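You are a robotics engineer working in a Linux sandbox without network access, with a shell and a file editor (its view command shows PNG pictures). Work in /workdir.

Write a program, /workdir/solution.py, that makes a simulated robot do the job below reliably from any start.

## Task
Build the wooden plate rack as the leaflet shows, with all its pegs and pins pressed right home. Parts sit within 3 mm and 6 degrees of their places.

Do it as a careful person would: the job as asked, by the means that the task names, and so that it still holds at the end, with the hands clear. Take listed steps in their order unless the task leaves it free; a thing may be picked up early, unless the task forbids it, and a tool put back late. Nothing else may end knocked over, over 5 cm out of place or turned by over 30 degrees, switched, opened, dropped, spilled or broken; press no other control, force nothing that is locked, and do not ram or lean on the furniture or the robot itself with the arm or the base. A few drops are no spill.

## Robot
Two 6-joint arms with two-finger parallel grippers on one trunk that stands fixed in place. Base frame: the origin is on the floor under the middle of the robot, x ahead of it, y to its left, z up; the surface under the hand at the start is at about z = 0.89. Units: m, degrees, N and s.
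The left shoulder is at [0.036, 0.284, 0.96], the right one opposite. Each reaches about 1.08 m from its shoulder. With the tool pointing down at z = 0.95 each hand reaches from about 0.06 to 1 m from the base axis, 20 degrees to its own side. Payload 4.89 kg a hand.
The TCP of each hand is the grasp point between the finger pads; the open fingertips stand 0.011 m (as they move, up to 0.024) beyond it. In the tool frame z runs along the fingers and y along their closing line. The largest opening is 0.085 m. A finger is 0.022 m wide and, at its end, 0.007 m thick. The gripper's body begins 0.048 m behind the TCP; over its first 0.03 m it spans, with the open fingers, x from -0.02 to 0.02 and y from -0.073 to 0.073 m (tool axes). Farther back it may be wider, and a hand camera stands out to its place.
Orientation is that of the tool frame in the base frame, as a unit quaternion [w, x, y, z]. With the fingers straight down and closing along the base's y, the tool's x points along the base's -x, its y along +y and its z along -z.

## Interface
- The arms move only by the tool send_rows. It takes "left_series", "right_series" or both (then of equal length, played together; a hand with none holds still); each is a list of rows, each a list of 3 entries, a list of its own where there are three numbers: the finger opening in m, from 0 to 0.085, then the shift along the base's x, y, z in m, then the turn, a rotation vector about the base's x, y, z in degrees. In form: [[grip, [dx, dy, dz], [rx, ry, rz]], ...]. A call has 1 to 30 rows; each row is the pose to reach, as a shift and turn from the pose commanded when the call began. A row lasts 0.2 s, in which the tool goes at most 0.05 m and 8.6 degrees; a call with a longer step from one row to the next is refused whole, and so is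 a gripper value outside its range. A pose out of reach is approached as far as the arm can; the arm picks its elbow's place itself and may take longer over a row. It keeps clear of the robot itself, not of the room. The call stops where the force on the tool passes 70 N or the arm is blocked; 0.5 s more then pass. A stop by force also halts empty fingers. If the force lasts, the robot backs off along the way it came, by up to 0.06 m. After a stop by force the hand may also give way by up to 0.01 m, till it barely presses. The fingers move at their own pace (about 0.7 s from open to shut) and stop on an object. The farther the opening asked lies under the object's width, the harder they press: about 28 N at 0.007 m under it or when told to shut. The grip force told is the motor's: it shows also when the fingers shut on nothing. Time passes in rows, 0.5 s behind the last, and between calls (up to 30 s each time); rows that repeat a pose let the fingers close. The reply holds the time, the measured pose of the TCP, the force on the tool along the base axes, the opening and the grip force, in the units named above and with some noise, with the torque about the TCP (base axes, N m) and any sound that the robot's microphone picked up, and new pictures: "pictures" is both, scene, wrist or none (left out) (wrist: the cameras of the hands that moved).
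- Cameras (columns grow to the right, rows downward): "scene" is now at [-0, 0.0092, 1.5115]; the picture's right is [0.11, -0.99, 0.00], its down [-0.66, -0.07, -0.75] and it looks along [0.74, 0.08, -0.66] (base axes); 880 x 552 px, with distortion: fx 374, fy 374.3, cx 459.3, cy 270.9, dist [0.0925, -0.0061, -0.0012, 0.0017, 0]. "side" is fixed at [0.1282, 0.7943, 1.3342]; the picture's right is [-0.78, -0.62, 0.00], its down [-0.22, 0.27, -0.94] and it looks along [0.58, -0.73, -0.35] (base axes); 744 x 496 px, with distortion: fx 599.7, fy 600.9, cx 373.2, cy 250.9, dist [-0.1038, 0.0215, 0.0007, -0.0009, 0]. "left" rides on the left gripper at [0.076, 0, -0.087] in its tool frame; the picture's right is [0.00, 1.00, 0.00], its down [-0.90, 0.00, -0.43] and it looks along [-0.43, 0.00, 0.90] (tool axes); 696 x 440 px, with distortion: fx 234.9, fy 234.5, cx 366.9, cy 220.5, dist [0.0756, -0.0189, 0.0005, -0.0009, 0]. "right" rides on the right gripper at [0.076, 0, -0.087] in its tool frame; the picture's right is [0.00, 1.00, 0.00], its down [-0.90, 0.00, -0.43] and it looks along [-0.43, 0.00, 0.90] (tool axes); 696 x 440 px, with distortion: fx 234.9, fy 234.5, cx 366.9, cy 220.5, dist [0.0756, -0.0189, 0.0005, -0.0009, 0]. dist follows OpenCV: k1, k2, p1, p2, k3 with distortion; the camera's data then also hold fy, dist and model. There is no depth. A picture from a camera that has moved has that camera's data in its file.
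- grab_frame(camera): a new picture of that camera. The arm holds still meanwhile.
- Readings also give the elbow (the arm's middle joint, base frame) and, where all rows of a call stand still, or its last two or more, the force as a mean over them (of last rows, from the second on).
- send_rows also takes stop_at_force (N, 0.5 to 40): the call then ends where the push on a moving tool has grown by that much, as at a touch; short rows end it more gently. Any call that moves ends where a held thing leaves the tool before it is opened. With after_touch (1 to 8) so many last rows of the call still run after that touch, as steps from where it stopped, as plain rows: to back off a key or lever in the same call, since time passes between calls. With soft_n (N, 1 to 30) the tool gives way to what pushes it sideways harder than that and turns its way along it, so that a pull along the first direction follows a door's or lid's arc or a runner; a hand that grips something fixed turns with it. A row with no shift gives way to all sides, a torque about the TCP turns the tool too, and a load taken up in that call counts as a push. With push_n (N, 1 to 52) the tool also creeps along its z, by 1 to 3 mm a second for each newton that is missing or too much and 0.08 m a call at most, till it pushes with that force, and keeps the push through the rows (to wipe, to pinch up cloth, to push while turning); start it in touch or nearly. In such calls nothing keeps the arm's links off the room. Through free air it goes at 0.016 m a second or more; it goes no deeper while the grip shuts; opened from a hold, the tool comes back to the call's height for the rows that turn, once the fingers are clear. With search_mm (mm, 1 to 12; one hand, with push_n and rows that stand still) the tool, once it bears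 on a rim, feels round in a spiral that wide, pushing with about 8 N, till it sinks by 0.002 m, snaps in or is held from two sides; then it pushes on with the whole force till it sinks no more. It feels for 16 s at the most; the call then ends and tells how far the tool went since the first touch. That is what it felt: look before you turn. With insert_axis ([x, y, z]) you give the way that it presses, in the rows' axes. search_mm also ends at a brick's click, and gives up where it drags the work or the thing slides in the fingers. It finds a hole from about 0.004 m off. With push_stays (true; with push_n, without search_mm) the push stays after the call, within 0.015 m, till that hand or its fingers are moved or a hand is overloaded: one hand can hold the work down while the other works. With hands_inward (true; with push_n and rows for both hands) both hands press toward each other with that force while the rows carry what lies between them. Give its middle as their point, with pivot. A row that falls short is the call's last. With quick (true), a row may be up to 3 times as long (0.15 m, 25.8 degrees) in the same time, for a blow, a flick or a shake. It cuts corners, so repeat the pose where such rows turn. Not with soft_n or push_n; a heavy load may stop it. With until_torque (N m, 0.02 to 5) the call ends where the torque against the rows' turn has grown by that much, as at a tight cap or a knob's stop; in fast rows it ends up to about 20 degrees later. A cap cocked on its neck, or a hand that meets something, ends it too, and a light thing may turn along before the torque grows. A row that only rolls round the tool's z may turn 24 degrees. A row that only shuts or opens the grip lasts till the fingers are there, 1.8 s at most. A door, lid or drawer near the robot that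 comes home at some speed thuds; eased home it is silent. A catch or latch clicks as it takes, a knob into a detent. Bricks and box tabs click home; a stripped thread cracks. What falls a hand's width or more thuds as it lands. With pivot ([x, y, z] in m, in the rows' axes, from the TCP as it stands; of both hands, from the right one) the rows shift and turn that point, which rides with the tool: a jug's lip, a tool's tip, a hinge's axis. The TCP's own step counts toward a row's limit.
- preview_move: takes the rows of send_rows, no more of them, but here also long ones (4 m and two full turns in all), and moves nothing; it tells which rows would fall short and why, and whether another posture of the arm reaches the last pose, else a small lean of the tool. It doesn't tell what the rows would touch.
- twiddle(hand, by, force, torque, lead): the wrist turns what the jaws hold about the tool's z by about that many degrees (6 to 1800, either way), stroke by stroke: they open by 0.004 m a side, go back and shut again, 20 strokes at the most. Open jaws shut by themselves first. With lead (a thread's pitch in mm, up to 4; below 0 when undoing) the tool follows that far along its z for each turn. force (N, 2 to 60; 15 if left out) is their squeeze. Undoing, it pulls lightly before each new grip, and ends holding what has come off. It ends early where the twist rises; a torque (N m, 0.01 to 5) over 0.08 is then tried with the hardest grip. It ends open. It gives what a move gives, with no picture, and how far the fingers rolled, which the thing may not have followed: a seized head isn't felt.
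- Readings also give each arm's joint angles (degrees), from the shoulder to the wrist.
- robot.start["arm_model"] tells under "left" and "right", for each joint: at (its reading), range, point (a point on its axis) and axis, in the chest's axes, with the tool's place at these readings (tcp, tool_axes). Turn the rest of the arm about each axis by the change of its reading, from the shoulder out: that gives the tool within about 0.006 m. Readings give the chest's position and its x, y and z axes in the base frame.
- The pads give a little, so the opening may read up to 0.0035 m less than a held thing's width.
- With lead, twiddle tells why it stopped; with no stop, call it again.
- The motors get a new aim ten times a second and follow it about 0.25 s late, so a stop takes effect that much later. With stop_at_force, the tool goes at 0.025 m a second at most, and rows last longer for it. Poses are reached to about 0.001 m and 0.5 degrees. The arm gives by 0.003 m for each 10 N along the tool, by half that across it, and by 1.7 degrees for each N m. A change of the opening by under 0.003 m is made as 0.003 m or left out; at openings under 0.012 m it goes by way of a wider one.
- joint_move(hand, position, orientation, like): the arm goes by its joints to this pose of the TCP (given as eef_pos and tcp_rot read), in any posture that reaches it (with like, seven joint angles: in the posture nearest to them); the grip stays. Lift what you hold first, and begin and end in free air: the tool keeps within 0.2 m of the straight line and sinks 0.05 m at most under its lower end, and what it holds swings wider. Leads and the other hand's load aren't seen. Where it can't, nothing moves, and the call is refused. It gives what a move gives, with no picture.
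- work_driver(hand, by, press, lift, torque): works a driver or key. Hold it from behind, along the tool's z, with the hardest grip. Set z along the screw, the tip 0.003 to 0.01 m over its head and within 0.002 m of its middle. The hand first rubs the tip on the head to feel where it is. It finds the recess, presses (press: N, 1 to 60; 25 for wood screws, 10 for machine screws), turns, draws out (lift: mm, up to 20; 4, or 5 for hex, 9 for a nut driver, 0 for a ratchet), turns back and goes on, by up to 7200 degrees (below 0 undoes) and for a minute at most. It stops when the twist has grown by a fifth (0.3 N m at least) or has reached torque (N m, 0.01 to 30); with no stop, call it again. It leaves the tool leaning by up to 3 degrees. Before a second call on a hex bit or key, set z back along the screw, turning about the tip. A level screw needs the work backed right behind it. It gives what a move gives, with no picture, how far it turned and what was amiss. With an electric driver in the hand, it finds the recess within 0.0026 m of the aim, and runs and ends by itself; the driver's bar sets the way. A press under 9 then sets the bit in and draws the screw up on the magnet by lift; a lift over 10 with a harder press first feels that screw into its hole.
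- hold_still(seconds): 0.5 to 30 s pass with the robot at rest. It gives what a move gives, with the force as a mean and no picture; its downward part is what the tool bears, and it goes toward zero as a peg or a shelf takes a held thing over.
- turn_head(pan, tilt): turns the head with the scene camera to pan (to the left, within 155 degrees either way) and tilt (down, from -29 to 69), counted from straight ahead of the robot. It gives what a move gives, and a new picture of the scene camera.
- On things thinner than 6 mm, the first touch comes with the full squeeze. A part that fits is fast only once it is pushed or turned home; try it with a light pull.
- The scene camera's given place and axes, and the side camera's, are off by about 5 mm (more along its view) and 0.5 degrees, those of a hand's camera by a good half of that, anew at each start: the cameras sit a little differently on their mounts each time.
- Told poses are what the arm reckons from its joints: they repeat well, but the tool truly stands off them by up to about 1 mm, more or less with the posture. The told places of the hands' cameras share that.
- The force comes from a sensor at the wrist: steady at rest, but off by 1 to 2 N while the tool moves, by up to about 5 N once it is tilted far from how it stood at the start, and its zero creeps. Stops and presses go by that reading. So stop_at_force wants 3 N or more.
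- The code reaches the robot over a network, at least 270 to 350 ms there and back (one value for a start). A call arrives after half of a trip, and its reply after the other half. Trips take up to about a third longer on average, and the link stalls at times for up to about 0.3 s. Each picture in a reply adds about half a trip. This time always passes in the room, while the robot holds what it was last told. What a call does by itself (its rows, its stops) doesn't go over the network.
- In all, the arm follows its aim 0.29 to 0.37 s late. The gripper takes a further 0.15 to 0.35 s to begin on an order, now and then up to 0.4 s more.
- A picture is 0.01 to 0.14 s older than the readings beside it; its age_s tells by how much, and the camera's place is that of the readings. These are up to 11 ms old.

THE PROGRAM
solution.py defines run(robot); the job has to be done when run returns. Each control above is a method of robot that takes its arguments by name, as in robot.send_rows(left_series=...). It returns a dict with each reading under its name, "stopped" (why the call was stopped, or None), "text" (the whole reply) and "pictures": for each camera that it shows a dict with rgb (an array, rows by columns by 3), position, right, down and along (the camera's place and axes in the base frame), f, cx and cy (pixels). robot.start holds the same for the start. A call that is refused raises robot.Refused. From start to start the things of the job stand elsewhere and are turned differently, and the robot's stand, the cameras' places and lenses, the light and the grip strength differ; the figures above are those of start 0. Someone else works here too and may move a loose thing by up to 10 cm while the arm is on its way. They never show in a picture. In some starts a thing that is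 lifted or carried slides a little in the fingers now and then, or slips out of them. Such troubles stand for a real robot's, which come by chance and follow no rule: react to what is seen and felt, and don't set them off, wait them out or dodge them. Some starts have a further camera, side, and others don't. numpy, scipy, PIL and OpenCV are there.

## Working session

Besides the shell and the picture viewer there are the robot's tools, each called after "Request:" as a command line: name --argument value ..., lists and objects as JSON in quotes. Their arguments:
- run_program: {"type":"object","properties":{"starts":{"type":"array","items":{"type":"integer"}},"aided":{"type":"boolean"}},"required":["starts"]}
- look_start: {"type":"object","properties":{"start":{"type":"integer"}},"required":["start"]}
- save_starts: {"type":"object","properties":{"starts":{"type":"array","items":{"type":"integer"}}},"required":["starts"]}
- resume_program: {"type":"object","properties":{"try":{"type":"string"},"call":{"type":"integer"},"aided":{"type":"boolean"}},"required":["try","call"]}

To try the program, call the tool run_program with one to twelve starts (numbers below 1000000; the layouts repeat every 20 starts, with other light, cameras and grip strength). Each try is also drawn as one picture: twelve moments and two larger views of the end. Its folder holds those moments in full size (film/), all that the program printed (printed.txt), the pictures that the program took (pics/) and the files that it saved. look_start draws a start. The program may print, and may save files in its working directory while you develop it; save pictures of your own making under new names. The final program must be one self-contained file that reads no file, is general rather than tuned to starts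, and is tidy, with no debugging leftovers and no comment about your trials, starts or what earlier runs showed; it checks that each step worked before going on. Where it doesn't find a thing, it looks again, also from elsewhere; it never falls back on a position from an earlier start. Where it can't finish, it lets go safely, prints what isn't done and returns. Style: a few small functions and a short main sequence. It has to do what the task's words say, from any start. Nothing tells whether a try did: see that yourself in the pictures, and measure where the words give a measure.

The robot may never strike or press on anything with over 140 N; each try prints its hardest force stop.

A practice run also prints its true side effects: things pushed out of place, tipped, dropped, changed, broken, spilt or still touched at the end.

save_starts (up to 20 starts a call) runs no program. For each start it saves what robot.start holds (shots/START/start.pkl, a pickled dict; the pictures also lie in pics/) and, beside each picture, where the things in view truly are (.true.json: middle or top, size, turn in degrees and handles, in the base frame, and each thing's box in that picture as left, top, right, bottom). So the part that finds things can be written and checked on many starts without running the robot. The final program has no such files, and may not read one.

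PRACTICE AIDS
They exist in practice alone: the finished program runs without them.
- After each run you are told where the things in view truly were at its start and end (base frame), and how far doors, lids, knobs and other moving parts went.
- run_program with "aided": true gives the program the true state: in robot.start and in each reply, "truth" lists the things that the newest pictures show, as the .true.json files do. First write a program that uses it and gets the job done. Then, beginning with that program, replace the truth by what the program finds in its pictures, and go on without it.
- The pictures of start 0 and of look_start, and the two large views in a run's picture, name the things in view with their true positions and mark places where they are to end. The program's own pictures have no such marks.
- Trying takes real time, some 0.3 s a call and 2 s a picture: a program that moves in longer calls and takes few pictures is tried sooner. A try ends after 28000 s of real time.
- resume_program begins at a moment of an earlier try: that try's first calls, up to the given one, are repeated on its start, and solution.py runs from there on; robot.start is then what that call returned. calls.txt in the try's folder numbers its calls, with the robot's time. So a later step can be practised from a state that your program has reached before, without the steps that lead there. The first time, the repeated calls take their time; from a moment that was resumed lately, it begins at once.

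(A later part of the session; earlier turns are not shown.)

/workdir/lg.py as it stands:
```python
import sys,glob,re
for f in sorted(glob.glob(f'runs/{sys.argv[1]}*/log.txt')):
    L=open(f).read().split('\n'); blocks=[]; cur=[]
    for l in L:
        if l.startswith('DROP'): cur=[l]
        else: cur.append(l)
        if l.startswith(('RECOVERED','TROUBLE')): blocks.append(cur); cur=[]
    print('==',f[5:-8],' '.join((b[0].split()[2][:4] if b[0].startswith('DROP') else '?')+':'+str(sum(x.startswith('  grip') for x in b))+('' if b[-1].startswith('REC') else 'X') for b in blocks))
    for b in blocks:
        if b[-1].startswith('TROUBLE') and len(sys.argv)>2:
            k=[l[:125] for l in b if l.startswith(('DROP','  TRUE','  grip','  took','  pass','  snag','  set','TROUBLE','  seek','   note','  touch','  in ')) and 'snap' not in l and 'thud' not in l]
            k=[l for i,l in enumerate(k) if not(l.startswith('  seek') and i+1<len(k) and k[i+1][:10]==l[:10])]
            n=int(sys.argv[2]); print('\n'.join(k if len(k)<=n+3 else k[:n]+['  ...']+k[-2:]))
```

```bash
cd /workdir; cat src/c_job.py; cat src/x_drop.py; cat build.sh
```

```text
# ---------------------------------------------------------------- the job

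class Job:
    def __init__(self, robot):
        self.robot = robot
        self.hands = {side: Hand(robot, side) for side in PARK}
        self.todo, self.fitted = leaflet(), []
        self.board, self.trays = None, {}
        self.before = None   # the head's picture from before the present part was taken
        self.tip = None      # the lower end of the held part, in tool axes
        self.missed = False  # whether that end has missed its hole

    def park(self, but=None):
        for hand in self.hands.values():
            if hand is not but and np.linalg.norm(hand.at - PARK[hand.side]) > 0.02:
                hand.travel(PARK[hand.side], 1.15, yaw=0)

    def overview(self, pan=0, tilt=47):
        self.park()
        return self.robot.turn_head(pan=pan, tilt=tilt)["pictures"]["scene"]

    def survey(self):
        """Finds the board and the trays roughly with the head's camera."""
        for pan, tilt in ((0, 47), (-12, 55), (12, 40)):
            scene = [View(self.overview(pan, tilt))]
            self.board, score = search(scene, board_shape(self.todo, self.fitted), (0.6, 0.03, 0), 0.3, np.pi, 0.008, 20)
            scores = [score]
            for side, y in (("left", 0.38), ("right", -0.3)):
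                self.trays[side], score = search(scene, tray_shape(side, self.todo), (0.6, y, 0), 0.25, 0.6, 0.007)
                scores.append(score)
            log('survey', np.round(scores, 2))  #DEV
            if min(scores) > 0.18:
                return
        raise Trouble("the board or a tray is not to be seen")

    def calibrate(self, hand):
        """Finds how the hand's camera sits on its mount from four views of the board's holes."""
        TAG[0] = 'calib'  #DEV
        self.park(but=hand)
        for _ in range(3):
            views = []
            for yaw, z in ((-1.3, 1.08), (0, 1.055), (1.3, 1.08), (0, 1.11)):
                hand.travel([*self.board[:2], z], 1.055, yaw=yaw)
                views.append(hand.look())
            self.board, _ = search(views[-1:], board_shape(self.todo), self.board, 0.11, np.pi)
            hand.mount, board, error = fit_mount(views, self.board)
            if error < 0.6:
                self.board = board
                return
            self.survey()
        raise Trouble("the board's holes are not to be seen")

    def share_hoops(self):
        """Gives the right hand the hoop row that it reaches more easily."""
        self.todo = leaflet(sorted(HOOP_ROWS, key=lambda u: self.hands["right"].room(placed(self.board, [u, 0, 1.1]))))

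    def track_board(self, hand):
        """Finds the board anew; tells whether it is where it was thought to be."""
        view, before = [hand.look()], self.board
        rough, _ = search(view, board_shape(self.todo, self.fitted), before, 0.11, 0.5)
        self.board, score = refine(view, board_shape(self.todo), rough, 0.002, 0.01, 0.0007)
        log('  board', mm(self.board[:2] - before[:2]), np.degrees(self.board[2] - before[2]).round(2), '%.2f %.2f' % (_, score), 'MOVED' if apart(self.board, before) > 0.005 else '')  #DEV
        if score < 0.15:
            self.survey()
        return score >= 0.15 and apart(self.board, before) < 0.005

    def shortfall(self, board):
        """By how much the worst seat would lie beyond its hand's easy reach with the board at this pose."""
        return max(0.012 - self.hands[p.side].room(placed(board, [*p.seat, CLEAR + p.kind.height - p.kind.bite]))
                   for p in self.todo)

    def tray_gap(self, board):
        rim, gaps = placed(board, rectangle(0.36, 0.16, 0)[:, :3]), []
        for side, tray in self.trays.items():
            on_tray = ((rim - [*tray[:2], 0]) @ spin(tray[2]))[:, :2]
            gaps.append((abs(on_tray - TRAY[side][:2]) - np.array(TRAY[side][2:]) / 2).max(axis=1).min())
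        return min(gaps)

    def board_shift(self):
        """The shortest slide that brings all seats well within reach and keeps the board off the trays."""
        gap = min(0.03, self.tray_gap(self.board)) - 0.002
        shifts = [np.array([x, y, 0]) for x in np.arange(0, -0.25, -0.005) for y in np.arange(-0.15, 0.15, 0.005)]
        for shift in sorted(shifts, key=np.linalg.norm):
            if self.shortfall(self.board + shift) < -0.005 and all(
                    self.tray_gap(self.board + share * shift) > gap for share in (0.25, 0.5, 0.75, 1)):
                return shift
        raise Trouble("there is no room for the board within reach")

    def draw_board(self):
        """Slides the board nearer with a free hand: by the wall beside its recess, or by the pot once that is in."""
        TAG[0] = 'drag'  #DEV
        handle, span = [RECESS[0], 0.0702, BOARD_TOP - 0.011 + fingertip(0.025)], 0.032
        if any(part.kind is POT for part in self.fitted):
            handle, span = [*RECESS, BOARD_TOP - DEPTH + POT.height - POT.bite], 0.085
        free = [hand for hand in self.hands.values() if not hand.holds(self.todo[0].kind)]
        hand = max(free, key=lambda hand: hand.room(placed(self.board, handle)))
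        self.park(but=hand)
        hand.travel(placed(self.board, [*handle[:2], 1.07]), yaw=facing(self.board[2]), grip=span)
        if not self.track_board(hand):
            return
        shift, place = self.board_shift(), placed(self.board, handle)
        if hand.room(place) < 0:
            raise Trouble("the board is out of reach")
        hand.move(place + 0.04 * UP, yaw=facing(self.board[2]), step=0.02)
        if not hand.feel(place, 6):
            hand.move(grip=0.0)
            log('drag', hand.side, mm(shift), 'w', hand.opening)  #DEV
            if hand.opening > 0.012:
                hand.feel(place + shift, 30, 0.005)
                self.board = self.board + (hand.at - place) * [1, 1, 0]
            hand.move(grip=span)
        hand.travel([*self.board[:2], 1.1], yaw=0)
        self.track_board(hand)

    def find(self, hand, part):
        """Looks down on the part's tray; gives the pose at which the part stands there, or None."""
        kind, shape = part.kind, tray_shape(part.tray, self.todo)
        standing, pose = shifted(kind.shape, 0, 0, TRAY_FLOOR), on(self.trays[part.tray], part.spot)
        for _ in range(5):
            hand.travel([*pose[:2], 1.08], yaw=grip_yaw(kind, pose), grip=0.06)
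            TAG[0] = 'pick ' + kind.name  #DEV
            view, before = [hand.look()], pose
            rough, _ = search(view, shape, self.trays[part.tray], 0.11, 0.5)
            self.trays[part.tray], score = refine(view, shape, rough, 0.002, 0.01, 0.0007)
            pose = on(self.trays[part.tray], part.spot)
            if kind is POT:
                pose, seen = search(view, standing, (*before[:2], pose[2]), 0.12, 0)
            else:
                _, seen = refine(view, standing, pose, 0.002, 0, 0.001)
            log(kind.name, 'tray', mm(pose[:2] - before[:2]), np.degrees(pose[2] - before[2]).round(1), '%.2f' % score, 'part', [0, 0], '%.2f' % seen, 'slack', mm(hand.slack))  #DEV
            if score < 0.2:
                self.survey()
                pose = on(self.trays[part.tray], part.spot)
            elif seen < 0.2:
                return None
            elif apart(pose, before) < 0.01:
                return pose
        return None

    def pick(self, hand, part):
        """Grips the part at its top and lifts it off its tray; tells whether it is held."""
        kind, pose = part.kind, self.find(hand, part)
        if pose is None:
            return False
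        foot = np.array([*pose[:2], TRAY_FLOOR])
        hand.move(foot + (kind.height + 0.03) * UP, yaw=grip_yaw(kind, pose), grip=min(0.085, kind.width + 0.03))
        TAG[0] = 'hover ' + kind.name  #DEV
        near, seen = refine([hand.look()], shifted(kind.shape, 0, 0, TRAY_FLOOR), pose, 0.003, 0, 0.001)
        log('  hover', mm(near - pose)[:2], '%.2f' % seen, kind.name)  #DEV
        if seen < 0.15:
            return False
        if not hand.feel(foot + (kind.height - kind.bite) * UP, 6, 0.005):
            hand.move(grip=0.0)
        if not hand.holds(kind):
            hand.release()
            return False
        self.tip, self.missed = (foot - hand.at) @ hand.axes * [1, 0, 1], False
        hand.move(hand.at + 0.025 * UP, step=0.007, rest=0)
        return hand.holds(kind)

    def others(self):
        """Kind and foot of all parts but the present one, with the turn of what they stand in."""
        return ([(p.kind, on(self.board, p.seat), BOARD_TOP - DEPTH) for p in self.fitted]
                + [(p.kind, on(self.trays[p.tray], p.spot), TRAY_FLOOR) for p in self.todo[1:]])

    def obstacles(self, near):
        things = [(shifted(kind.shape, 0, 0, z), pose) for kind, pose, z in self.others()]
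        things += [(slab(0.36, 0.16, BOARD_TOP), self.board), (slab(0.3, 0.3, TABLE), near * [1, 1, 0])]
        for side, pose in self.trays.items():
            things += [(tray_shape(side, []), pose), (slab(0.125, 0.19, BLOCK_TOP), pose)]
        return np.vstack([np.c_[placed(pose, shape[:, :3]), shape[:, 6]] for shape, pose in things])

    def look_round(self, place):
        """Views of a place from three sides, by the hand that reaches it more easily."""
        hand, views = max(self.hands.values(), key=lambda hand: hand.room(place)), []
        self.park(but=hand)
        TAG[0] = 'round'  #DEV
        for yaw in (-1.4, 1.4, 0):
            hand.travel(placed([*place[:2], yaw], [-0.05, 0, 1.07]), yaw=yaw, grip=0.085)
            views.append(hand.look())
        return views

    def seek(self, part):
        """The middle and axes of a part that fell or leans: where the table has changed, or else near its spot."""
        changes = View(self.overview())
        seen, _ = refine([changes], board_shape(self.todo, self.fitted), self.board, 0.02, 0.03, 0.004)
        changes.eye[:2] += (self.board - seen)[:2]
        changes.keep_changes(self.before)
        shape, busy = whole_shape(part.kind), busy_places(changes)
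        taken = [[*pose[:2], z + kind.height / 2] for kind, pose, z in self.others()]
        spot = placed(self.trays[part.tray], [*part.spot, TRAY_FLOOR + part.kind.height / 2])
        fallen, _, _ = locate([changes], None, shape, busy, taken)
        for middle, guesses, witness in ((fallen, busy, changes), (spot, places_near(spot), None)):
            for _ in range(2):
                middle, axes, score = locate(self.look_round(middle), witness, shape, guesses, taken)
                log('  seek', witness is not None, mm(middle), axes[:, 2].round(2), '%.2f' % score)  #DEV
                guesses = places_near(middle)
            if score > 0.13:
                return middle, axes
        raise Trouble(f"a {part.kind.name} is not to be found")

    def choose_grip(self, part, middle, axes):
        """The clearest, most upright grip within reach; best is one after which the part's own hand gets it."""
        options, obstacles = [], self.obstacles(middle)
        for (place, tool, style), hand in product(grips(part.kind, middle, axes), self.hands.values()):
            if tool[2, 2] < -0.45 and hand.room(place) > -0.1:
                gap = min(0.002, clearance(place, tool, part.kind.width + 0.016, obstacles))
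                other_hand_gets_it = (hand.side == part.side) != (style == AT_TOP)
                cost = style + np.arccos(-tool[2, 2]) - 250 * gap + 0.3 * other_hand_gets_it + 0.1 * tool[0, 0]
                options.append((cost + RANDOM.uniform(0, 0.1), hand, place, tool, style))
        self.park()
        for _, hand, place, tool, style in sorted(options, key=lambda option: option[0]):
            if hand.reaches(place, tool) and hand.reaches(np.array([*place[:2], 1.09]), tool):
                log('  grip', hand.side, style, mm(place), 'yaw %.0f tilt %.0f' % (np.degrees(bearing(tool)['yaw']), np.degrees(np.arccos(-tool[2, 2]))), 'gap', mm(clearance(place, tool, part.kind.width + 0.016, obstacles)), 'cost %.2f' % _)  #DEV
                return hand, place, tool, style
        raise Trouble(f"a {part.kind.name} lies out of reach")

    def pass_on(self, giver, kind, inside):
        """The other hand takes the top of a part whose middle is at inside, in the giver's axes; gives it, or None."""
        taker, way = (self.hands["left"], 1) if giver.side == "right" else (self.hands["right"], -1)
        span = min(0.085, kind.width + 0.03)
        giver.travel(MEETING, yaw=way * np.pi / 2, tilt=[way * np.pi / 4, 0, 0])
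        top = giver.at + giver.axes @ (inside - [kind.height / 2 - kind.bite, 0, 0])
        if taker.approach(top, pointing_down(0, [-way * np.pi / 4, 0, 0]), span) < 0.004:
            taker.move(grip=0.0)
        log('  pass', mm(inside), taker.opening, taker.force, giver.opening)  #DEV
        holder, free = (taker, giver) if taker.holds(kind) else (giver, taker)
        free.move(grip=span)
        free.move(free.at - 0.1 * free.axes[:, 2], step=0.02)
        self.park(but=holder)
        return taker if taker.holds(kind) else None

    def set_down(self):
        """Lowers whatever a hand holds onto the free table in front of that hand's tray, and lets go."""
        for hand in self.hands.values():
            if hand.grip == 0 and hand.opening > 0.004:
                place = placed(self.trays[hand.side], [-0.17, 0, TABLE])
                hand.travel(place + 0.16 * UP, 1.16, yaw=np.pi / 2)
                hand.feel(place, 4, 0.004)
                log('  set down', mm(hand.at))  #DEV
                hand.release()

    def retrieve(self, part):
        """Takes up a part that fell or leans; tells whether a hand then holds it by its top."""
        kind, (middle, axes) = part.kind, self.seek(part)
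        hand, place, tool, style = self.choose_grip(part, middle, axes)
        low = hand.take_up(kind, place, tool, style)
        if low is not None and style == ACROSS_FOOT:
            hand = self.pass_on(hand, kind, (middle - low) @ tool)
        if low is None or hand is None or style == ACROSS:
            self.set_down()
            return False
        self.todo[0] = part._replace(side=hand.side)
        self.tip, self.missed = (kind.height - kind.bite) * UP, True
        return True

    def carry(self, hand, part):
        """Brings the part over a bare place near its seat; tells whether it is still held and the board is there."""
        place = placed(self.board, [*bare_place(part), CLEAR]) + self.tip[2] * UP
        hand.travel(place, yaw=facing(grip_yaw(part.kind, self.board)))
        TAG[0] = 'over ' + part.kind.name  #DEV
        return self.track_board(hand) and hand.holds(part.kind)

    def aim(self, hand, part, place, height):
        """Holds the part upright with its end at that height over a place on the board; tells whether it got there."""
        yaw = facing(grip_yaw(part.kind, self.board), hand.yaw)
        tilt = -np.arctan2(self.tip[0], self.tip[2]) * (abs(self.tip[0]) > 0.003) * pointing_down(yaw)[:, 1]
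        goal = placed(self.board, [*place, BOARD_TOP + height]) - pointing_down(yaw, tilt) @ self.tip
        hand.move([*goal[:2], hand.at[2]], yaw=yaw, tilt=tilt, step=0.006)
        hand.move([*goal[:2], min(hand.at[2], goal[2] + 0.025)], rest=0)
        return not hand.feel(goal, 5, 0.005)

    def sight(self, hand, part):
        """Looks where the part's lower end and its hole are; gives how far that end was from where it was thought."""
        TAG[0] = 'gauge ' + part.kind.name  #DEV
        view = [hand.look()]
        end = hand.at + hand.axes @ self.tip
        near, far = (refine(view, foot_shape(part.kind, end[2]), (*end[:2], hand.yaw), reach, 0, 0.0005)
                     for reach in (0.002, (0.03 if self.missed else 0.007, 0.004)))
        pose, score = far if far[1] > near[1] + 0.06 else near
        change = np.clip((score - 0.05) / 0.15, 0, 1) * np.array([*(pose - end)[:2], 0])
        self.tip = self.tip + change @ hand.axes
        self.tip[1] = np.clip(self.tip[1], -part.kind.sway, part.kind.sway)
        board, seen = refine(view, holes_shape([part]), self.board, 0.002, 0, 0.0005)
        log('  tip', mm(self.tip), '%.2f %.2f' % (near[1], far[1]), 'far', mm((far[0] - near[0]) @ hand.axes)[:2], 'hole', mm((board - self.board) @ hand.axes)[:2], '%.2f' % seen)  #DEV
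        if seen > 0.3:
            self.board = board
        return np.linalg.norm(change)

    def gauge(self, hand, part):
        """Finds how the part sits in the fingers, by sight and by touching the board with it; tells whether it could."""
        for _ in range(3):
            if not self.aim(hand, part, bare_place(part), 0.01):
                hand.move(hand.at + 0.005 * UP)
                break
            if self.sight(hand, part) < 0.003:
                break
        touched = hand.feel(hand.at - 0.03 * UP, 4, 0.002)
        error = BOARD_TOP - (hand.at + hand.axes @ self.tip)[2]
        log('  touch', touched, mm(error), hand.force)  #DEV
        hand.move(hand.at + 0.01 * UP)
        if not touched or abs(error) > 0.025:
            return False
        self.tip = self.tip + error * UP @ hand.axes
        self.sight(hand, part)
        return hand.holds(part.kind)

    def insert(self, hand, part):
        """Pushes the held part into its hole; tells whether it went in."""
        self.aim(hand, part, part.seat, 0.008)
        mouth = placed(self.board, [*part.seat, BOARD_TOP]) - hand.axes @ self.tip
        hand.move(mouth + 0.004 * UP)
        bears = hand.feel(mouth - (DEPTH + 0.004) * UP, 9 if part.kind.press else 6)
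        log('  in', mm(mouth[2] - hand.at[2]), 'xy', mm(hand.at[:2] - mouth[:2]), hand.force, bears)  #DEV
        if (-0.004 if self.missed else 0.0007) < mouth[2] - hand.at[2] < 0.004:
            hand.move(rest=2, push_n=12 if part.kind.press else 8, search_mm=2, insert_axis=[0, 0, -1])
            log('  SEARCH', mm(mouth[2] - hand.at[2]), 'xy', mm(hand.at[:2] - mouth[:2]), hand.force)  #DEV
        if 0.004 < mouth[2] - hand.at[2] < DEPTH - 0.002:
            hand.feel([*hand.at[:2], mouth[2] - DEPTH - 0.006], 15)
        log('  pushed', mm(mouth[2] - hand.at[2]), hand.force)  #DEV
        self.missed = not bears or mouth[2] - hand.at[2] < 0.01
        return not self.missed

    def press(self, hand, part):
        """Lets the part go and presses on its top until its height shows it home; tells whether it stands there."""
        kind, span = part.kind, 0.048 * (part.kind is POT)
        hand.release()
        home = placed(self.board, [*part.seat, BOARD_TOP - DEPTH + kind.height + fingertip(span)])
        hand.move([*hand.at[:2], home[2] + 0.022])
        hand.move(home + 0.02 * UP, yaw=hand.yaw, grip=span, rest=4)
        if not hand.feel(home - 0.008 * UP, 4, 0.004) or hand.at[2] > home[2] + DEPTH - 0.004:
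            return False
        touch = hand.at[2] - home[2]  #DEV
        for force in (kind.press, 1.5 * kind.press):
            if force:
                hand.move(rest=8, push_n=force)
            proud = hand.at[2] - home[2]
            log('  press', mm(touch), mm(proud), hand.force)  #DEV
            if proud < (0.002 if force else 0.003):
                hand.move(home + 0.03 * UP, step=0.01)
                return True
        raise Trouble(f"a {kind.name} stands {proud * 1000:.0f} mm proud")

    def take(self):
        """Gets the next part into a hand, from its tray or from where it fell; tells whether it is held."""
        part = self.todo[0]
        hand = self.hands[part.side]
        self.park(but=hand)
        return hand.holds(part.kind) or any(self.pick(hand, part) for _ in range(2)) or self.retrieve(part)

    def fit_next(self):
        """Brings the next part to its seat; a step that fails starts over from how things then are."""
        self.before = self.overview()
        for _ in range(10):
            if self.shortfall(self.board) > 0.004:
                self.draw_board()
                self.before = self.overview()
            elif self.take() and self.shortfall(self.board) <= 0.004:
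                part = self.todo[0]
                if all(step(self.hands[part.side], part) for step in (self.carry, self.gauge, self.insert, self.press)):
                    return self.fitted.append(self.todo.pop(0))
                log('  RETRY')  #DEV
        raise Trouble(f"a {self.todo[0].kind.name} does not get into its hole")


def run(robot):
    job = Job(robot)
    try:
        job.survey()
        job.calibrate(job.hands["right"])
        job.calibrate(job.hands["left"])
        job.share_hoops()
        while job.todo:
            job.fit_next()
        print("The rack is built.")
    except (Trouble, robot.Refused) as trouble:
        print(f"Stopped, as {trouble}. Not fitted: {', '.join(part.kind.name for part in job.todo)}.")
        with suppress(Trouble, robot.Refused):
            job.set_down()
    with suppress(Trouble, robot.Refused):
        job.park()


class Dropper:
    def __init__(self, robot): self.r, self.at, self.start = robot, None, robot.start
    def __getattr__(self, k): return getattr(self.r, k)
    def send_rows(self, **kw):
        for k in ('left_series', 'right_series'):
            if self.at is not None and k in kw and len(kw[k]) > 8:
                for row in kw[k][int(self.at * len(kw[k])):]: row[0] = self.wide
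                self.at = None
        return self.r.send_rows(**kw)
    def turn_head(self, **kw):
        r = self.r.turn_head(**kw); self.truth = r.get('truth'); return r


class DropJob(Job):
    drop = False
    def carry(self, hand, part):
        if self.drop:
            self.drop = False
            self.robot.at = self.rng.uniform(0.2, 0.7); self.robot.wide = min(0.085, part.kind.width + 0.03)
            log('DROP', len(self.fitted), part.kind.name, '%.2f' % self.robot.at, hand.time)
            self.was = self.robot.truth
        return Job.carry(self, hand, part)
    def look_round(self, place):
        if self.robot.truth and getattr(self, 'was', None):
            new = [t for t in self.robot.truth if self.todo[0].kind.name in t['name']]
            new = max(new, key=lambda t: min([np.linalg.norm(np.subtract(t['centre'], o['centre'])) for o in self.was if o['name'] == t['name']] + [1]), default=None)
            if new: log('  TRUE', mm(new['centre']), new['tilt'])
            self.robot.truth = None
        return Job.look_round(self, place)


def run(robot):
    robot = Dropper(robot)
    job = DropJob(robot)
    rng = job.rng = np.random.default_rng(int(abs(robot.start['left_eef_pos'][0]) * 1e4))
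    job.survey(); job.calibrate(job.hands["right"]); job.calibrate(job.hands["left"]); job.share_hoops()
    plan = set(rng.choice(6, 2, replace=False)) | set(6 + rng.choice(4, 2, replace=False)) | {10 + rng.integers(2), 12, 13 + rng.integers(2)}
    for i in range(15):
        job.drop = i in plan
        try:
            job.fit_next()
            if i in plan: log('RECOVERED', i)
        except Trouble as t:
            log('TROUBLE', i, t); job.set_down(); job.todo.pop(0)
    job.park()
#!/bin/bash
cd /workdir; cat src/0_dev.py src/a_vision.py src/b_hand.py src/c_job.py > solution.py; python3 -c "import solution"
```

```bash
cd /workdir; ./build.sh; cp solution.py keep_v7.py; mkdir -p old/src_v7; cp src/*.py old/src_v7/; python3 lg.py 018 12 | head -250
```

```text
== 018_start0 long:1 long:1 shor:1 shor:9X hoop:2 spoo:2 gree:0
DROP 7 short peg 0.39 824.4
  TRUE [628.0, -86.0, 925.0] 0
  seek True [657.5, -88.2, 898.2] [-0.98  0.11 -0.14] 0.16
  grip left 0.5 [632.0, -77.8, 914.3] yaw -8 tilt 22 gap -4.1 cost 1.88
  took 72.8 0.0279 [-0.6, -0.4, 3.6]
  TRUE [628.0, -86.0, 925.0] 0
  seek True [657.7, -88.5, 899.2] [-0.98  0.12 -0.17] 0.17
  grip left 0.5 [631.8, -77.9, 914.5] yaw -9 tilt 22 gap -4.2 cost 1.87
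  took 72.8 0.0279 [-1.0, -0.2, 2.8]
  TRUE [628.0, -86.0, 925.0] 0
  seek True [658.7, -88.6, 897.1] [-0.99  0.13 -0.02] 0.18
  grip left 0.5 [635.6, -77.6, 916.2] yaw -8 tilt 22 gap -4.3 cost 1.88
  ...
  took 73.1 0.0279 [-2.0, 0.6, 3.5]
TROUBLE 7 a short peg does not get into its hole
== 018_start11 long:1 long:1 shor:8X shor:4 hoop:1 spoo:0X gree:1
DROP 6 short peg 0.39 645.6
  TRUE [614.0, 10.0, 908.0] 68
  seek True [544.2, 503.0, 919.3] [0.01 1.   0.06] 0.02
  seek False [578.7, -132.9, 894.2] [ 0.01  1.   -0.01] 0.34
  grip left 0.5 [576.4, -150.7, 915.3] yaw 89 tilt 6 gap -11.1 cost 3.38
  took 23.6 0.0283 [-0.1, 1.7, 0.4]
  TRUE [614.0, 10.0, 908.0] 68
  seek True [560.1, 506.3, 894.0] [0.03 1.   0.  ] 0.04
  seek False [578.7, -130.5, 894.8] [0.01 1.   0.02] 0.35
  grip left 0.5 [563.2, -148.7, 908.8] yaw 89 tilt 47 gap -8.5 cost 3.51
  took 25.3 0.0276 [0.8, 0.9, -1.7]
  TRUE [614.0, 10.0, 908.0] 68
  ...
  took 23.7 0.0283 [0.9, 0.2, -1.2]
TROUBLE 6 a short peg does not get into its hole
DROP 11 spoon pot 0.51 2408.1
  TRUE [220.0, -163.0, 28.0] 90
  seek True [810.4, -333.9, 917.1] [-0.16 -0.99  0.  ] 0.02
  seek False [758.6, -308.6, 918.1] [ 0.01  1.   -0.02] 0.08
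TROUBLE 12 a spoon pot is not to be found
== 018_start12 long:0 long:9X shor:1 shor:1 hoop:1 spoo:1 ?:1X
DROP 5 long peg 0.66 400.4
  TRUE [484.0, 92.0, 921.0] 90
  seek True [486.5, 97.1, 905.2] [0.38 0.93 0.03] 0.22
  grip right 0.5 [489.5, 97.0, 926.1] yaw -112 tilt 8 gap -10.8 cost 3.40
  took 24.9 0.0284 [1.0, 0.9, 2.3]
  TRUE [484.0, 92.0, 921.0] 90
  seek True [486.3, 97.0, 905.0] [0.38 0.93 0.02] 0.23
  grip right 0.5 [505.4, 143.3, 927.1] yaw -112 tilt 1 gap -10.3 cost 3.19
  took 22.0 0.0284 [0.3, 0.4, 1.5]
  TRUE [484.0, 92.0, 921.0] 90
  seek True [486.5, 97.0, 905.3] [0.38 0.93 0.  ] 0.22
  grip right 0.5 [488.8, 97.5, 926.3] yaw 68 tilt 5 gap -10.8 cost 3.31
  ...
  took 22.8 0.0284 [0.8, 0.8, 1.3]
TROUBLE 5 a long peg does not get into its hole
  TRUE [579.0, -306.0, 946.0] 11
  seek True [533.2, -199.8, 905.0] [0.98 0.08 0.15] 0.03
  seek False [611.2, -283.4, 932.0] [ 0.04 -1.   -0.09] 0.17
  grip left 0.5 [604.7, -243.6, 955.9] yaw -88 tilt 14 gap 15.6 cost 0.27
  took 0.5 0.0 [0.0, 0.6, -0.7]
  TRUE [579.0, -306.0, 946.0] 11
   note left stopped in row 4 (left hand): the arm was blocked; the commanded pose is now the measured one ['the left upper a
TROUBLE 13 the left arm was stopped: stopped in row 4 (left hand): the arm was blocked; the commanded pose is now the measure
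== 018_start15 long:1 long:1 shor:1 shor:1 hoop:0X spoo:2X ?:6X gree:9X
DROP 11 hoop 0.54 1099.5
  TRUE [694.0, 108.0, 915.0] 113
  seek True [692.6, 106.7, 916.8] [ 0.92 -0.01 -0.39] 0.13
  seek False [698.8, -180.8, 928.9] [-0.    1.    0.02] 0.25
TROUBLE 11 a hoop lies out of reach
DROP 11 spoon pot 0.50 1257.7
  TRUE [681.0, -199.0, 941.0] 83
  seek True [681.5, -202.3, 941.8] [ 0.75 -0.64  0.17] 0.21
  grip left 1.2 [694.9, -210.3, 961.5] yaw -42 tilt 13 gap 7.4 cost 0.89
  took 0.6 0.0557 [0.1, 0.4, 1.0]
  set down [422.3, 438.7, 927.1]
  TRUE [422.0, 422.0, 918.0] 90
  seek True [423.2, 421.0, 918.0] [0.   1.   0.01] 0.29
  grip left 0.5 [424.3, 383.3, 934.5] yaw 90 tilt 4 gap 24.5 cost 0.08
  took 0.5 0.0557 [0.3, -0.1, 1.0]
  pass [-37.6, 0.6, 7.2] 0.056 [-0.7, 0.8, 1.6] 0.0557
  touch True -2.5 [0.0, 0.7, 0.3]
  ...
  in 7.2 xy [0.2, 1.4] [1.4, 3.6, -0.3] True
TROUBLE 12 a spoon pot does not get into its hole
  set down [425.6, -201.4, 967.6]
  TRUE [635.0, -206.0, 946.0] 9
  seek True [522.9, 479.9, 899.0] [-0.03  0.99  0.1 ] 0.03
  seek False [647.5, -198.2, 941.3] [-0.06  0.98  0.21] 0.17
  grip left 0.5 [641.7, -209.6, 959.2] yaw 91 tilt 22 gap 14.6 cost 0.48
  took 9.5 0.0151 [-0.9, -0.9, 4.7]
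  pass [-6.3, -0.5, 24.1] 0.0 [-0.1, 2.0, -0.8] 0.0148
  set down [421.2, 438.3, 959.1]
  TRUE [439.0, 483.0, 898.0] 88
  seek True [549.3, -149.5, 896.0] [0.03 1.   0.04] 0.35
  grip left 0.5 [539.8, -157.0, 914.5] yaw 87 tilt 26 gap -9.6 cost 3.44
  took 17.2 0.0345 [0.8, 0.7, 1.2]
  ...
   note right stopped in row 4 (left hand): the force on the tool passed its limit at 80 N (the readings are from after the s
TROUBLE 13 the right arm was stopped: stopped in row 4 (left hand): the force on the tool passed its limit at 80 N (the readi
DROP 11 green-tipped pin 0.48 2459.9
  seek True [524.5, 387.8, 896.6] [-0.02  1.    0.05] 0.37
  grip left 1.2 [511.0, 428.7, 915.3] yaw 90 tilt 38 gap -5.8 cost 3.34
  took 18.8 0.0339 [0.4, 0.6, 0.7]
  seek True [524.5, 388.9, 896.8] [-0.02  1.    0.06] 0.37
  grip left 0.5 [511.8, 373.8, 912.4] yaw 90 tilt 38 gap -8.4 cost 3.29
  took 23.3 0.0345 [1.2, 0.8, 0.6]
  seek True [524.1, 395.6, 904.6] [-0.02  1.   -0.  ] 0.36
  grip left 0.5 [516.0, 381.5, 923.8] yaw 91 tilt 23 gap -2.0 cost 1.44
   note left stopped in row 2 (left hand): the held thing left the tool; the commanded pose is now the measured one [] [518.3
  took 7.2 0.0 [-0.7, 1.3, 0.1]
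  seek True [521.3, 395.1, 904.8] [-0.02  1.   -0.01] 0.37
  ...
  took 21.3 0.0345 [0.1, 1.1, 1.5]
TROUBLE 14 a green-tipped pin does not get into its hole
== 018_start3 long:1 long:1 shor:1 shor:1 hoop:1 spoo:0X gree:2
DROP 12 spoon pot 0.57 1363.1
  TRUE [463.0, 24.0, 28.0] 90
  seek True [644.2, -391.8, 950.2] [1.   0.04 0.09] 0.02
  seek False [757.8, -412.6, 920.3] [ 0.03  0.99 -0.11] 0.08
TROUBLE 12 a spoon pot is not to be found
== 018_start8 long:1 long:1 shor:1 shor:8X hoop:2X spoo:0X gree:1
DROP 7 short peg 0.37 851.6
  TRUE [613.0, -181.0, 896.0] 90
  seek True [690.2, 375.1, 917.0] [-0.03  1.    0.04] 0.03
  seek False [529.4, -276.7, 894.9] [ 0.01 -1.   -0.01] 0.35
  grip left 0.5 [517.0, -259.0, 912.2] yaw -90 tilt 36 gap -8.8 cost 3.32
  took 20.4 0.0284 [-0.5, -2.3, -0.1]
  TRUE [613.0, -181.0, 896.0] 90
  seek True [582.0, 461.6, 906.9] [1.   0.02 0.02] 0.03
  seek False [529.3, -319.5, 895.5] [-0.    1.   -0.02] 0.35
  grip left 0.5 [513.9, -295.3, 909.4] yaw -90 tilt 47 gap -8.3 cost 3.44
  took 25.3 0.0281 [-1.1, -2.4, -0.6]
  TRUE [613.0, -181.0, 896.0] 90
  ...
  took 24.3 0.0275 [-0.6, -2.3, -0.1]
TROUBLE 7 a short peg does not get into its hole
DROP 10 hoop 0.48 2018.6
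  TRUE [629.0, -35.0, 914.0] 109
  seek True [595.1, -153.5, 913.4] [-0.99 -0.09 -0.1 ] 0.10
  seek False [700.9, -309.7, 930.6] [ 0.   -1.    0.01] 0.26
  grip right 0.5 [684.6, -276.2, 977.4] yaw -90 tilt 46 gap 5.1 cost 1.10
  took 0.8 0.0 [2.4, -0.2, 0.4]
  TRUE [629.0, -35.0, 914.0] 109
  seek True [693.9, -376.9, 967.4] [-0.01  0.2   0.98] 0.08
  seek False [701.1, -308.6, 929.2] [ 0.01 -1.   -0.02] 0.26
  grip right 0.5 [684.7, -290.6, 976.7] yaw -89 tilt 46 gap 6.3 cost 1.12
  took 0.4 0.0 [2.0, -0.5, 0.1]
  TRUE [629.0, -35.0, 914.0] 109
  seek True [832.0, -223.4, 932.0] [ 0.03 -1.   -0.03] 0.17
   note right stopped in row 7 (right hand): the arm was blocked; the commanded pose is now the measured one ['the right wris
TROUBLE 11 the right arm was stopped: stopped in row 7 (right hand): the arm was blocked; the commanded pose is now the measu
DROP 10 spoon pot 0.66 2334.8
  TRUE [630.0, -39.0, 942.0] 44
  seek True [631.2, -39.2, 942.4] [-0.64  0.3   0.71] 0.08
  seek False [707.9, -412.4, 921.0] [ 0.03  0.99 -0.13] 0.09
TROUBLE 12 a spoon pot is not to be found
```

Request:
run_program --starts '[60,61,62,63,64,65]'

```text
start 60: the program ran to its end; ended at 1025 s after 494 calls; force stops 0; side effects: none; picture: runs/019_start60/film.png
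truly, at the start (base frame, m): plate rack board middle [0.68, 0.107, 0.902], turned -13.0 degrees; steel hoop middle [0.785, 0.433, 0.952], turned -6.0 degrees; steel hoop middle [0.81, -0.195, 0.951], turned 0.0 degrees; steel spoon pot middle [0.798, -0.33, 0.941], turned -90.0 degrees; long peg middle [0.64, 0.514, 0.951], turned -96.0 degrees; long peg middle [0.633, 0.448, 0.951], turned -96.0 degrees; long peg middle [0.627, 0.382, 0.951], turned -96.0 degrees; long peg middle [0.717, 0.506, 0.951], turned -96.0 degrees; long peg middle [0.71, 0.44, 0.951], turned -96.0 degrees; long peg middle [0.703, 0.375, 0.951], turned -96.0 degrees; short peg middle [0.658, -0.134, 0.929], turned -90.0 degrees; short peg middle [0.658, -0.2, 0.929], turned -90.0 degrees; short peg middle [0.658, -0.266, 0.929], turned -90.0 degrees; short peg middle [0.735, -0.134, 0.929], turned -90.0 degrees; green-tipped pin middle [0.735, -0.2, 0.946], turned -90.0 degrees; green-tipped pin middle [0.735, -0.266, 0.946], turned -90.0 degrees
truly, at the end (base frame, m): plate rack board middle [0.596, 0.043, 0.902], turned -14.0 degrees; steel hoop middle [0.658, 0.028, 0.957], turned -14.0 degrees; steel hoop middle [0.439, 0.083, 0.957], turned -14.0 degrees; steel spoon pot middle [0.728, 0.045, 0.946], turned -105.0 degrees; long peg middle [0.464, 0.03, 0.956], turned -102.0 degrees; long peg middle [0.486, 0.118, 0.956], turned -90.0 degrees; long peg middle [0.5, 0.021, 0.956], turned -104.0 degrees; long peg middle [0.522, 0.108, 0.956], turned -104.0 degrees; long peg middle [0.537, 0.012, 0.956], turned -104.0 degrees; long peg middle [0.559, 0.099, 0.956], turned -104.0 degrees; short peg middle [0.574, 0.002, 0.934], turned -105.0 degrees; short peg middle [0.596,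 0.09, 0.934], turned -104.0 degrees; short peg middle [0.611, -0.007, 0.934], turned -104.0 degrees; short peg middle [0.633, 0.08, 0.934], turned -103.0 degrees; green-tipped pin middle [0.683, -0.032, 0.951], turned -104.0 degrees; green-tipped pin middle [0.732, -0.045, 0.951], turned -104.0 degrees
The rack is built.

start 61: the program ran to its end; ended at 977 s after 492 calls; force stops 0; side effects: none; picture: runs/019_start61/film.png
truly, at the start (base frame, m): plate rack board middle [0.505, 0.096, 0.902], turned -16.0 degrees; steel hoop middle [0.63, 0.409, 0.952], turned -11.0 degrees; steel hoop middle [0.66, -0.195, 0.951], turned 0.0 degrees; steel spoon pot middle [0.648, -0.33, 0.941], turned -90.0 degrees; long peg middle [0.494, 0.504, 0.951], turned -101.0 degrees; long peg middle [0.481, 0.439, 0.951], turned -101.0 degrees; long peg middle [0.468, 0.374, 0.951], turned -101.0 degrees; long peg middle [0.57, 0.489, 0.951], turned -101.0 degrees; long peg middle [0.557, 0.424, 0.951], turned -101.0 degrees; long peg middle [0.544, 0.359, 0.951], turned -101.0 degrees; short peg middle [0.508, -0.134, 0.929], turned -90.0 degrees; short peg middle [0.508, -0.2, 0.929], turned -90.0 degrees; short peg middle [0.508, -0.266, 0.929], turned -90.0 degrees; short peg middle [0.585, -0.134, 0.929], turned -90.0 degrees; green-tipped pin middle [0.585, -0.2, 0.946], turned -90.0 degrees; green-tipped pin middle [0.585, -0.266, 0.946], turned -90.0 degrees
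truly, at the end (base frame, m): plate rack board middle [0.505, 0.096, 0.902], turned -16.0 degrees; steel hoop middle [0.566, 0.078, 0.957], turned -16.0 degrees; steel hoop middle [0.349, 0.14, 0.957], turned -16.0 degrees; steel spoon pot middle [0.637, 0.092, 0.946], turned -107.0 degrees; long peg middle [0.372, 0.087, 0.956], turned -106.0 degrees; long peg middle [0.397, 0.174, 0.956], turned -107.0 degrees; long peg middle [0.408, 0.077, 0.956], turned -106.0 degrees; long peg middle [0.433, 0.163, 0.956], turned -106.0 degrees; long peg middle [0.445, 0.066, 0.956], turned -106.0 degrees; long peg middle [0.47, 0.152, 0.956], turned -106.0 degrees; short peg middle [0.481, 0.055, 0.934], turned -106.0 degrees; short peg middle [0.506, 0.142, 0.934], turned -106.0 degrees; short peg middle [0.518, 0.045, 0.934], turned -107.0 degrees; short peg middle [0.543, 0.131, 0.934], turned -106.0 degrees; green-tipped pin middle [0.589, 0.017, 0.951], turned -106.0 degrees; green-tipped pin middle [0.637, 0.003, 0.951], turned -106.0 degrees
The rack is built.

start 62: the program ran to its end; ended at 1048 s after 517 calls; force stops 0; side effects: none; picture: runs/019_start62/film.png
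truly, at the start (base frame, m): plate rack board middle [0.609, -0.042, 0.902], turned -166.0 degrees; steel hoop middle [0.74, 0.26, 0.952], turned -14.0 degrees; steel hoop middle [0.76, -0.345, 0.951], turned 0.0 degrees; steel spoon pot middle [0.748, -0.48, 0.941], turned -90.0 degrees; long peg middle [0.608, 0.36, 0.951], turned -104.0 degrees; long peg middle [0.593, 0.296, 0.951], turned -104.0 degrees; long peg middle [0.577, 0.232, 0.951], turned -104.0 degrees; long peg middle [0.683, 0.342, 0.951], turned -104.0 degrees; long peg middle [0.667, 0.278, 0.951], turned -104.0 degrees; long peg middle [0.652, 0.214, 0.951], turned -104.0 degrees; short peg middle [0.608, -0.284, 0.929], turned -90.0 degrees; short peg middle [0.608, -0.35, 0.929], turned -90.0 degrees; short peg middle [0.608, -0.416, 0.929], turned -90.0 degrees; short peg middle [0.685, -0.284, 0.929], turned -90.0 degrees; green-tipped pin middle [0.685, -0.35, 0.946], turned -90.0 degrees; green-tipped pin middle [0.685, -0.416, 0.946], turned -90.0 degrees
truly, at the end (base frame, m): plate rack board middle [0.582, -0.022, 0.902], turned -170.0 degrees; steel hoop middle [0.742, 0.005, 0.957], turned -170.0 degrees; steel hoop middle [0.519, -0.032, 0.957], turned -170.0 degrees; steel spoon pot middle [0.461, -0.077, 0.946], turned -80.0 degrees; long peg middle [0.698, 0.043, 0.956], turned -81.0 degrees; long peg middle [0.713, -0.045, 0.956], turned -81.0 degrees; long peg middle [0.661, 0.037, 0.956], turned -80.0 degrees; long peg middle [0.675, -0.052, 0.956], turned -80.0 degrees; long peg middle [0.623, 0.031, 0.956], turned -81.0 degrees; long peg middle [0.638, -0.058, 0.956], turned -80.0 degrees; short peg middle [0.586, 0.024, 0.934], turned -80.0 degrees; short peg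 middle [0.6, -0.064, 0.934], turned -81.0 degrees; short peg middle [0.548, 0.018, 0.934], turned -81.0 degrees; short peg middle [0.563, -0.071, 0.934], turned -79.0 degrees; green-tipped pin middle [0.472, 0.013, 0.951], turned -80.0 degrees; green-tipped pin middle [0.423, 0.004, 0.951], turned -80.0 degrees
The rack is built.

start 63: the program ran to its end; ended at 1021 s after 508 calls; force stops 0; side effects: none; picture: runs/019_start63/film.png
truly, at the start (base frame, m): plate rack board middle [0.592, -0.051, 0.902], turned -173.0 degrees; steel hoop middle [0.732, 0.36, 0.952], turned 9.0 degrees; steel hoop middle [0.76, -0.295, 0.951], turned 0.0 degrees; steel spoon pot middle [0.748, -0.43, 0.941], turned -90.0 degrees; long peg middle [0.572, 0.402, 0.951], turned -81.0 degrees; long peg middle [0.582, 0.337, 0.951], turned -81.0 degrees; long peg middle [0.592, 0.272, 0.951], turned -81.0 degrees; long peg middle [0.648, 0.414, 0.951], turned -81.0 degrees; long peg middle [0.658, 0.349, 0.951], turned -81.0 degrees; long peg middle [0.668, 0.283, 0.951], turned -81.0 degrees; short peg middle [0.608, -0.234, 0.929], turned -90.0 degrees; short peg middle [0.608, -0.3, 0.929], turned -90.0 degrees; short peg middle [0.608, -0.366, 0.929], turned -90.0 degrees; short peg middle [0.685, -0.234, 0.929], turned -90.0 degrees; green-tipped pin middle [0.685, -0.3, 0.946], turned -90.0 degrees; green-tipped pin middle [0.685, -0.366, 0.946], turned -90.0 degrees
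truly, at the end (base frame, m): plate rack board middle [0.562, -0.03, 0.902], turned -178.0 degrees; steel hoop middle [0.724, -0.024, 0.957], turned -178.0 degrees; steel hoop middle [0.498, -0.032, 0.957], turned -178.0 degrees; steel spoon pot middle [0.435, -0.069, 0.946], turned -88.0 degrees; long peg middle [0.686, 0.019, 0.956], turned -88.0 degrees; long peg middle [0.689, -0.071, 0.956], turned -88.0 degrees; long peg middle [0.648, 0.018, 0.956], turned -88.0 degrees; long peg middle [0.651, -0.072, 0.956], turned -88.0 degrees; long peg middle [0.61, 0.017, 0.956], turned -88.0 degrees; long peg middle [0.613, -0.073, 0.956], turned -88.0 degrees; short peg middle [0.572, 0.015, 0.934], turned -88.0 degrees; short peg middle [0.575, -0.075, 0.934], turned -88.0 degrees; short peg middle [0.534, 0.014, 0.934], turned -88.0 degrees; short peg middle [0.537, -0.076, 0.934], turned -88.0 degrees; green-tipped pin middle [0.458, 0.018, 0.951], turned -88.0 degrees; green-tipped pin middle [0.408, 0.017, 0.951], turned -89.0 degrees
The rack is built.

start 64: the program ran to its end; ended at 1133 s after 588 calls; force stops 0; side effects: none; picture: runs/019_start64/film.png
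truly, at the start (base frame, m): plate rack board middle [0.54, 0.097, 0.902], turned -14.0 degrees; steel hoop middle [0.683, 0.373, 0.952], turned -5.0 degrees; steel hoop middle [0.71, -0.245, 0.951], turned 0.0 degrees; steel spoon pot middle [0.698, -0.38, 0.941], turned -90.0 degrees; long peg middle [0.537, 0.451, 0.951], turned -95.0 degrees; long peg middle [0.531, 0.385, 0.951], turned -95.0 degrees; long peg middle [0.526, 0.319, 0.951], turned -95.0 degrees; long peg middle [0.613, 0.444, 0.951], turned -95.0 degrees; long peg middle [0.608, 0.379, 0.951], turned -95.0 degrees; long peg middle [0.603, 0.313, 0.951], turned -95.0 degrees; short peg middle [0.558, -0.184, 0.929], turned -90.0 degrees; short peg middle [0.558, -0.25, 0.929], turned -90.0 degrees; short peg middle [0.558, -0.316, 0.929], turned -90.0 degrees; short peg middle [0.635, -0.184, 0.929], turned -90.0 degrees; green-tipped pin middle [0.635, -0.25, 0.946], turned -90.0 degrees; green-tipped pin middle [0.635, -0.316, 0.946], turned -90.0 degrees
truly, at the end (base frame, m): plate rack board middle [0.54, 0.097, 0.902], turned -14.0 degrees; steel hoop middle [0.603, 0.082, 0.957], turned -13.0 degrees; steel hoop middle [0.383, 0.135, 0.957], turned -14.0 degrees; steel spoon pot middle [0.673, 0.101, 0.946], turned -14.0 degrees; long peg middle [0.408, 0.083, 0.956], turned -103.0 degrees; long peg middle [0.429, 0.17, 0.956], turned -103.0 degrees; long peg middle [0.445, 0.074, 0.956], turned -103.0 degrees; long peg middle [0.466, 0.161, 0.956], turned -103.0 degrees; long peg middle [0.482, 0.065, 0.956], turned -103.0 degrees; long peg middle [0.503, 0.152, 0.956], turned -104.0 degrees; short peg middle [0.519, 0.056, 0.934], turned -104.0 degrees; short peg middle [0.54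, 0.144, 0.934], turned -104.0 degrees; short peg middle [0.556, 0.047, 0.934], turned -103.0 degrees; short peg middle [0.577, 0.135, 0.934], turned -104.0 degrees; green-tipped pin middle [0.628, 0.023, 0.951], turned -104.0 degrees; green-tipped pin middle [0.677, 0.011, 0.951], turned -104.0 degrees
The rack is built.

start 65: the program ran to its end; ended at 949 s after 486 calls; force stops 0; side effects: none; picture: runs/019_start65/film.png
truly, at the start (base frame, m): plate rack board middle [0.495, 0.027, 0.902], turned 2.0 degrees; steel hoop middle [0.637, 0.348, 0.952], turned 2.0 degrees; steel hoop middle [0.66, -0.295, 0.951], turned 0.0 degrees; steel spoon pot middle [0.648, -0.43, 0.941], turned -90.0 degrees; long peg middle [0.483, 0.408, 0.951], turned -88.0 degrees; long peg middle [0.485, 0.342, 0.951], turned -88.0 degrees; long peg middle [0.488, 0.276, 0.951], turned -88.0 degrees; long peg middle [0.559, 0.411, 0.951], turned -88.0 degrees; long peg middle [0.562, 0.345, 0.951], turned -88.0 degrees; long peg middle [0.565, 0.279, 0.951], turned -88.0 degrees; short peg middle [0.508, -0.234, 0.929], turned -90.0 degrees; short peg middle [0.508, -0.3, 0.929], turned -90.0 degrees; short peg middle [0.508, -0.366, 0.929], turned -90.0 degrees; short peg middle [0.585, -0.234, 0.929], turned -90.0 degrees; green-tipped pin middle [0.585, -0.3, 0.946], turned -90.0 degrees; green-tipped pin middle [0.585, -0.366, 0.946], turned -90.0 degrees
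truly, at the end (base frame, m): plate rack board middle [0.495, 0.027, 0.902], turned 2.0 degrees; steel hoop middle [0.559, 0.03, 0.957], turned -177.0 degrees; steel hoop middle [0.333, 0.021, 0.957], turned -178.0 degrees; steel spoon pot middle [0.622, 0.067, 0.946], turned -88.0 degrees; long peg middle [0.372, -0.023, 0.956], turned -88.0 degrees; long peg middle [0.368, 0.067, 0.956], turned -88.0 degrees; long peg middle [0.41, -0.022, 0.956], turned -88.0 degrees; long peg middle [0.406, 0.068, 0.956], turned -88.0 degrees; long peg middle [0.448, -0.02, 0.956], turned -88.0 degrees; long peg middle [0.444, 0.07, 0.956], turned -88.0 degrees; short peg middle [0.486, -0.018, 0.934], turned -88.0 degrees; short peg middle [0.482, 0.071, 0.934], turned -87.0 degrees; short peg middle [0.524, -0.017, 0.934], turned -88.0 degrees; short peg middle [0.52, 0.073, 0.934], turned -88.0 degrees; green-tipped pin middle [0.6, -0.021, 0.951], turned -88.0 degrees; green-tipped pin middle [0.65, -0.019, 0.951], turned -88.0 degrees
The rack is built.
```

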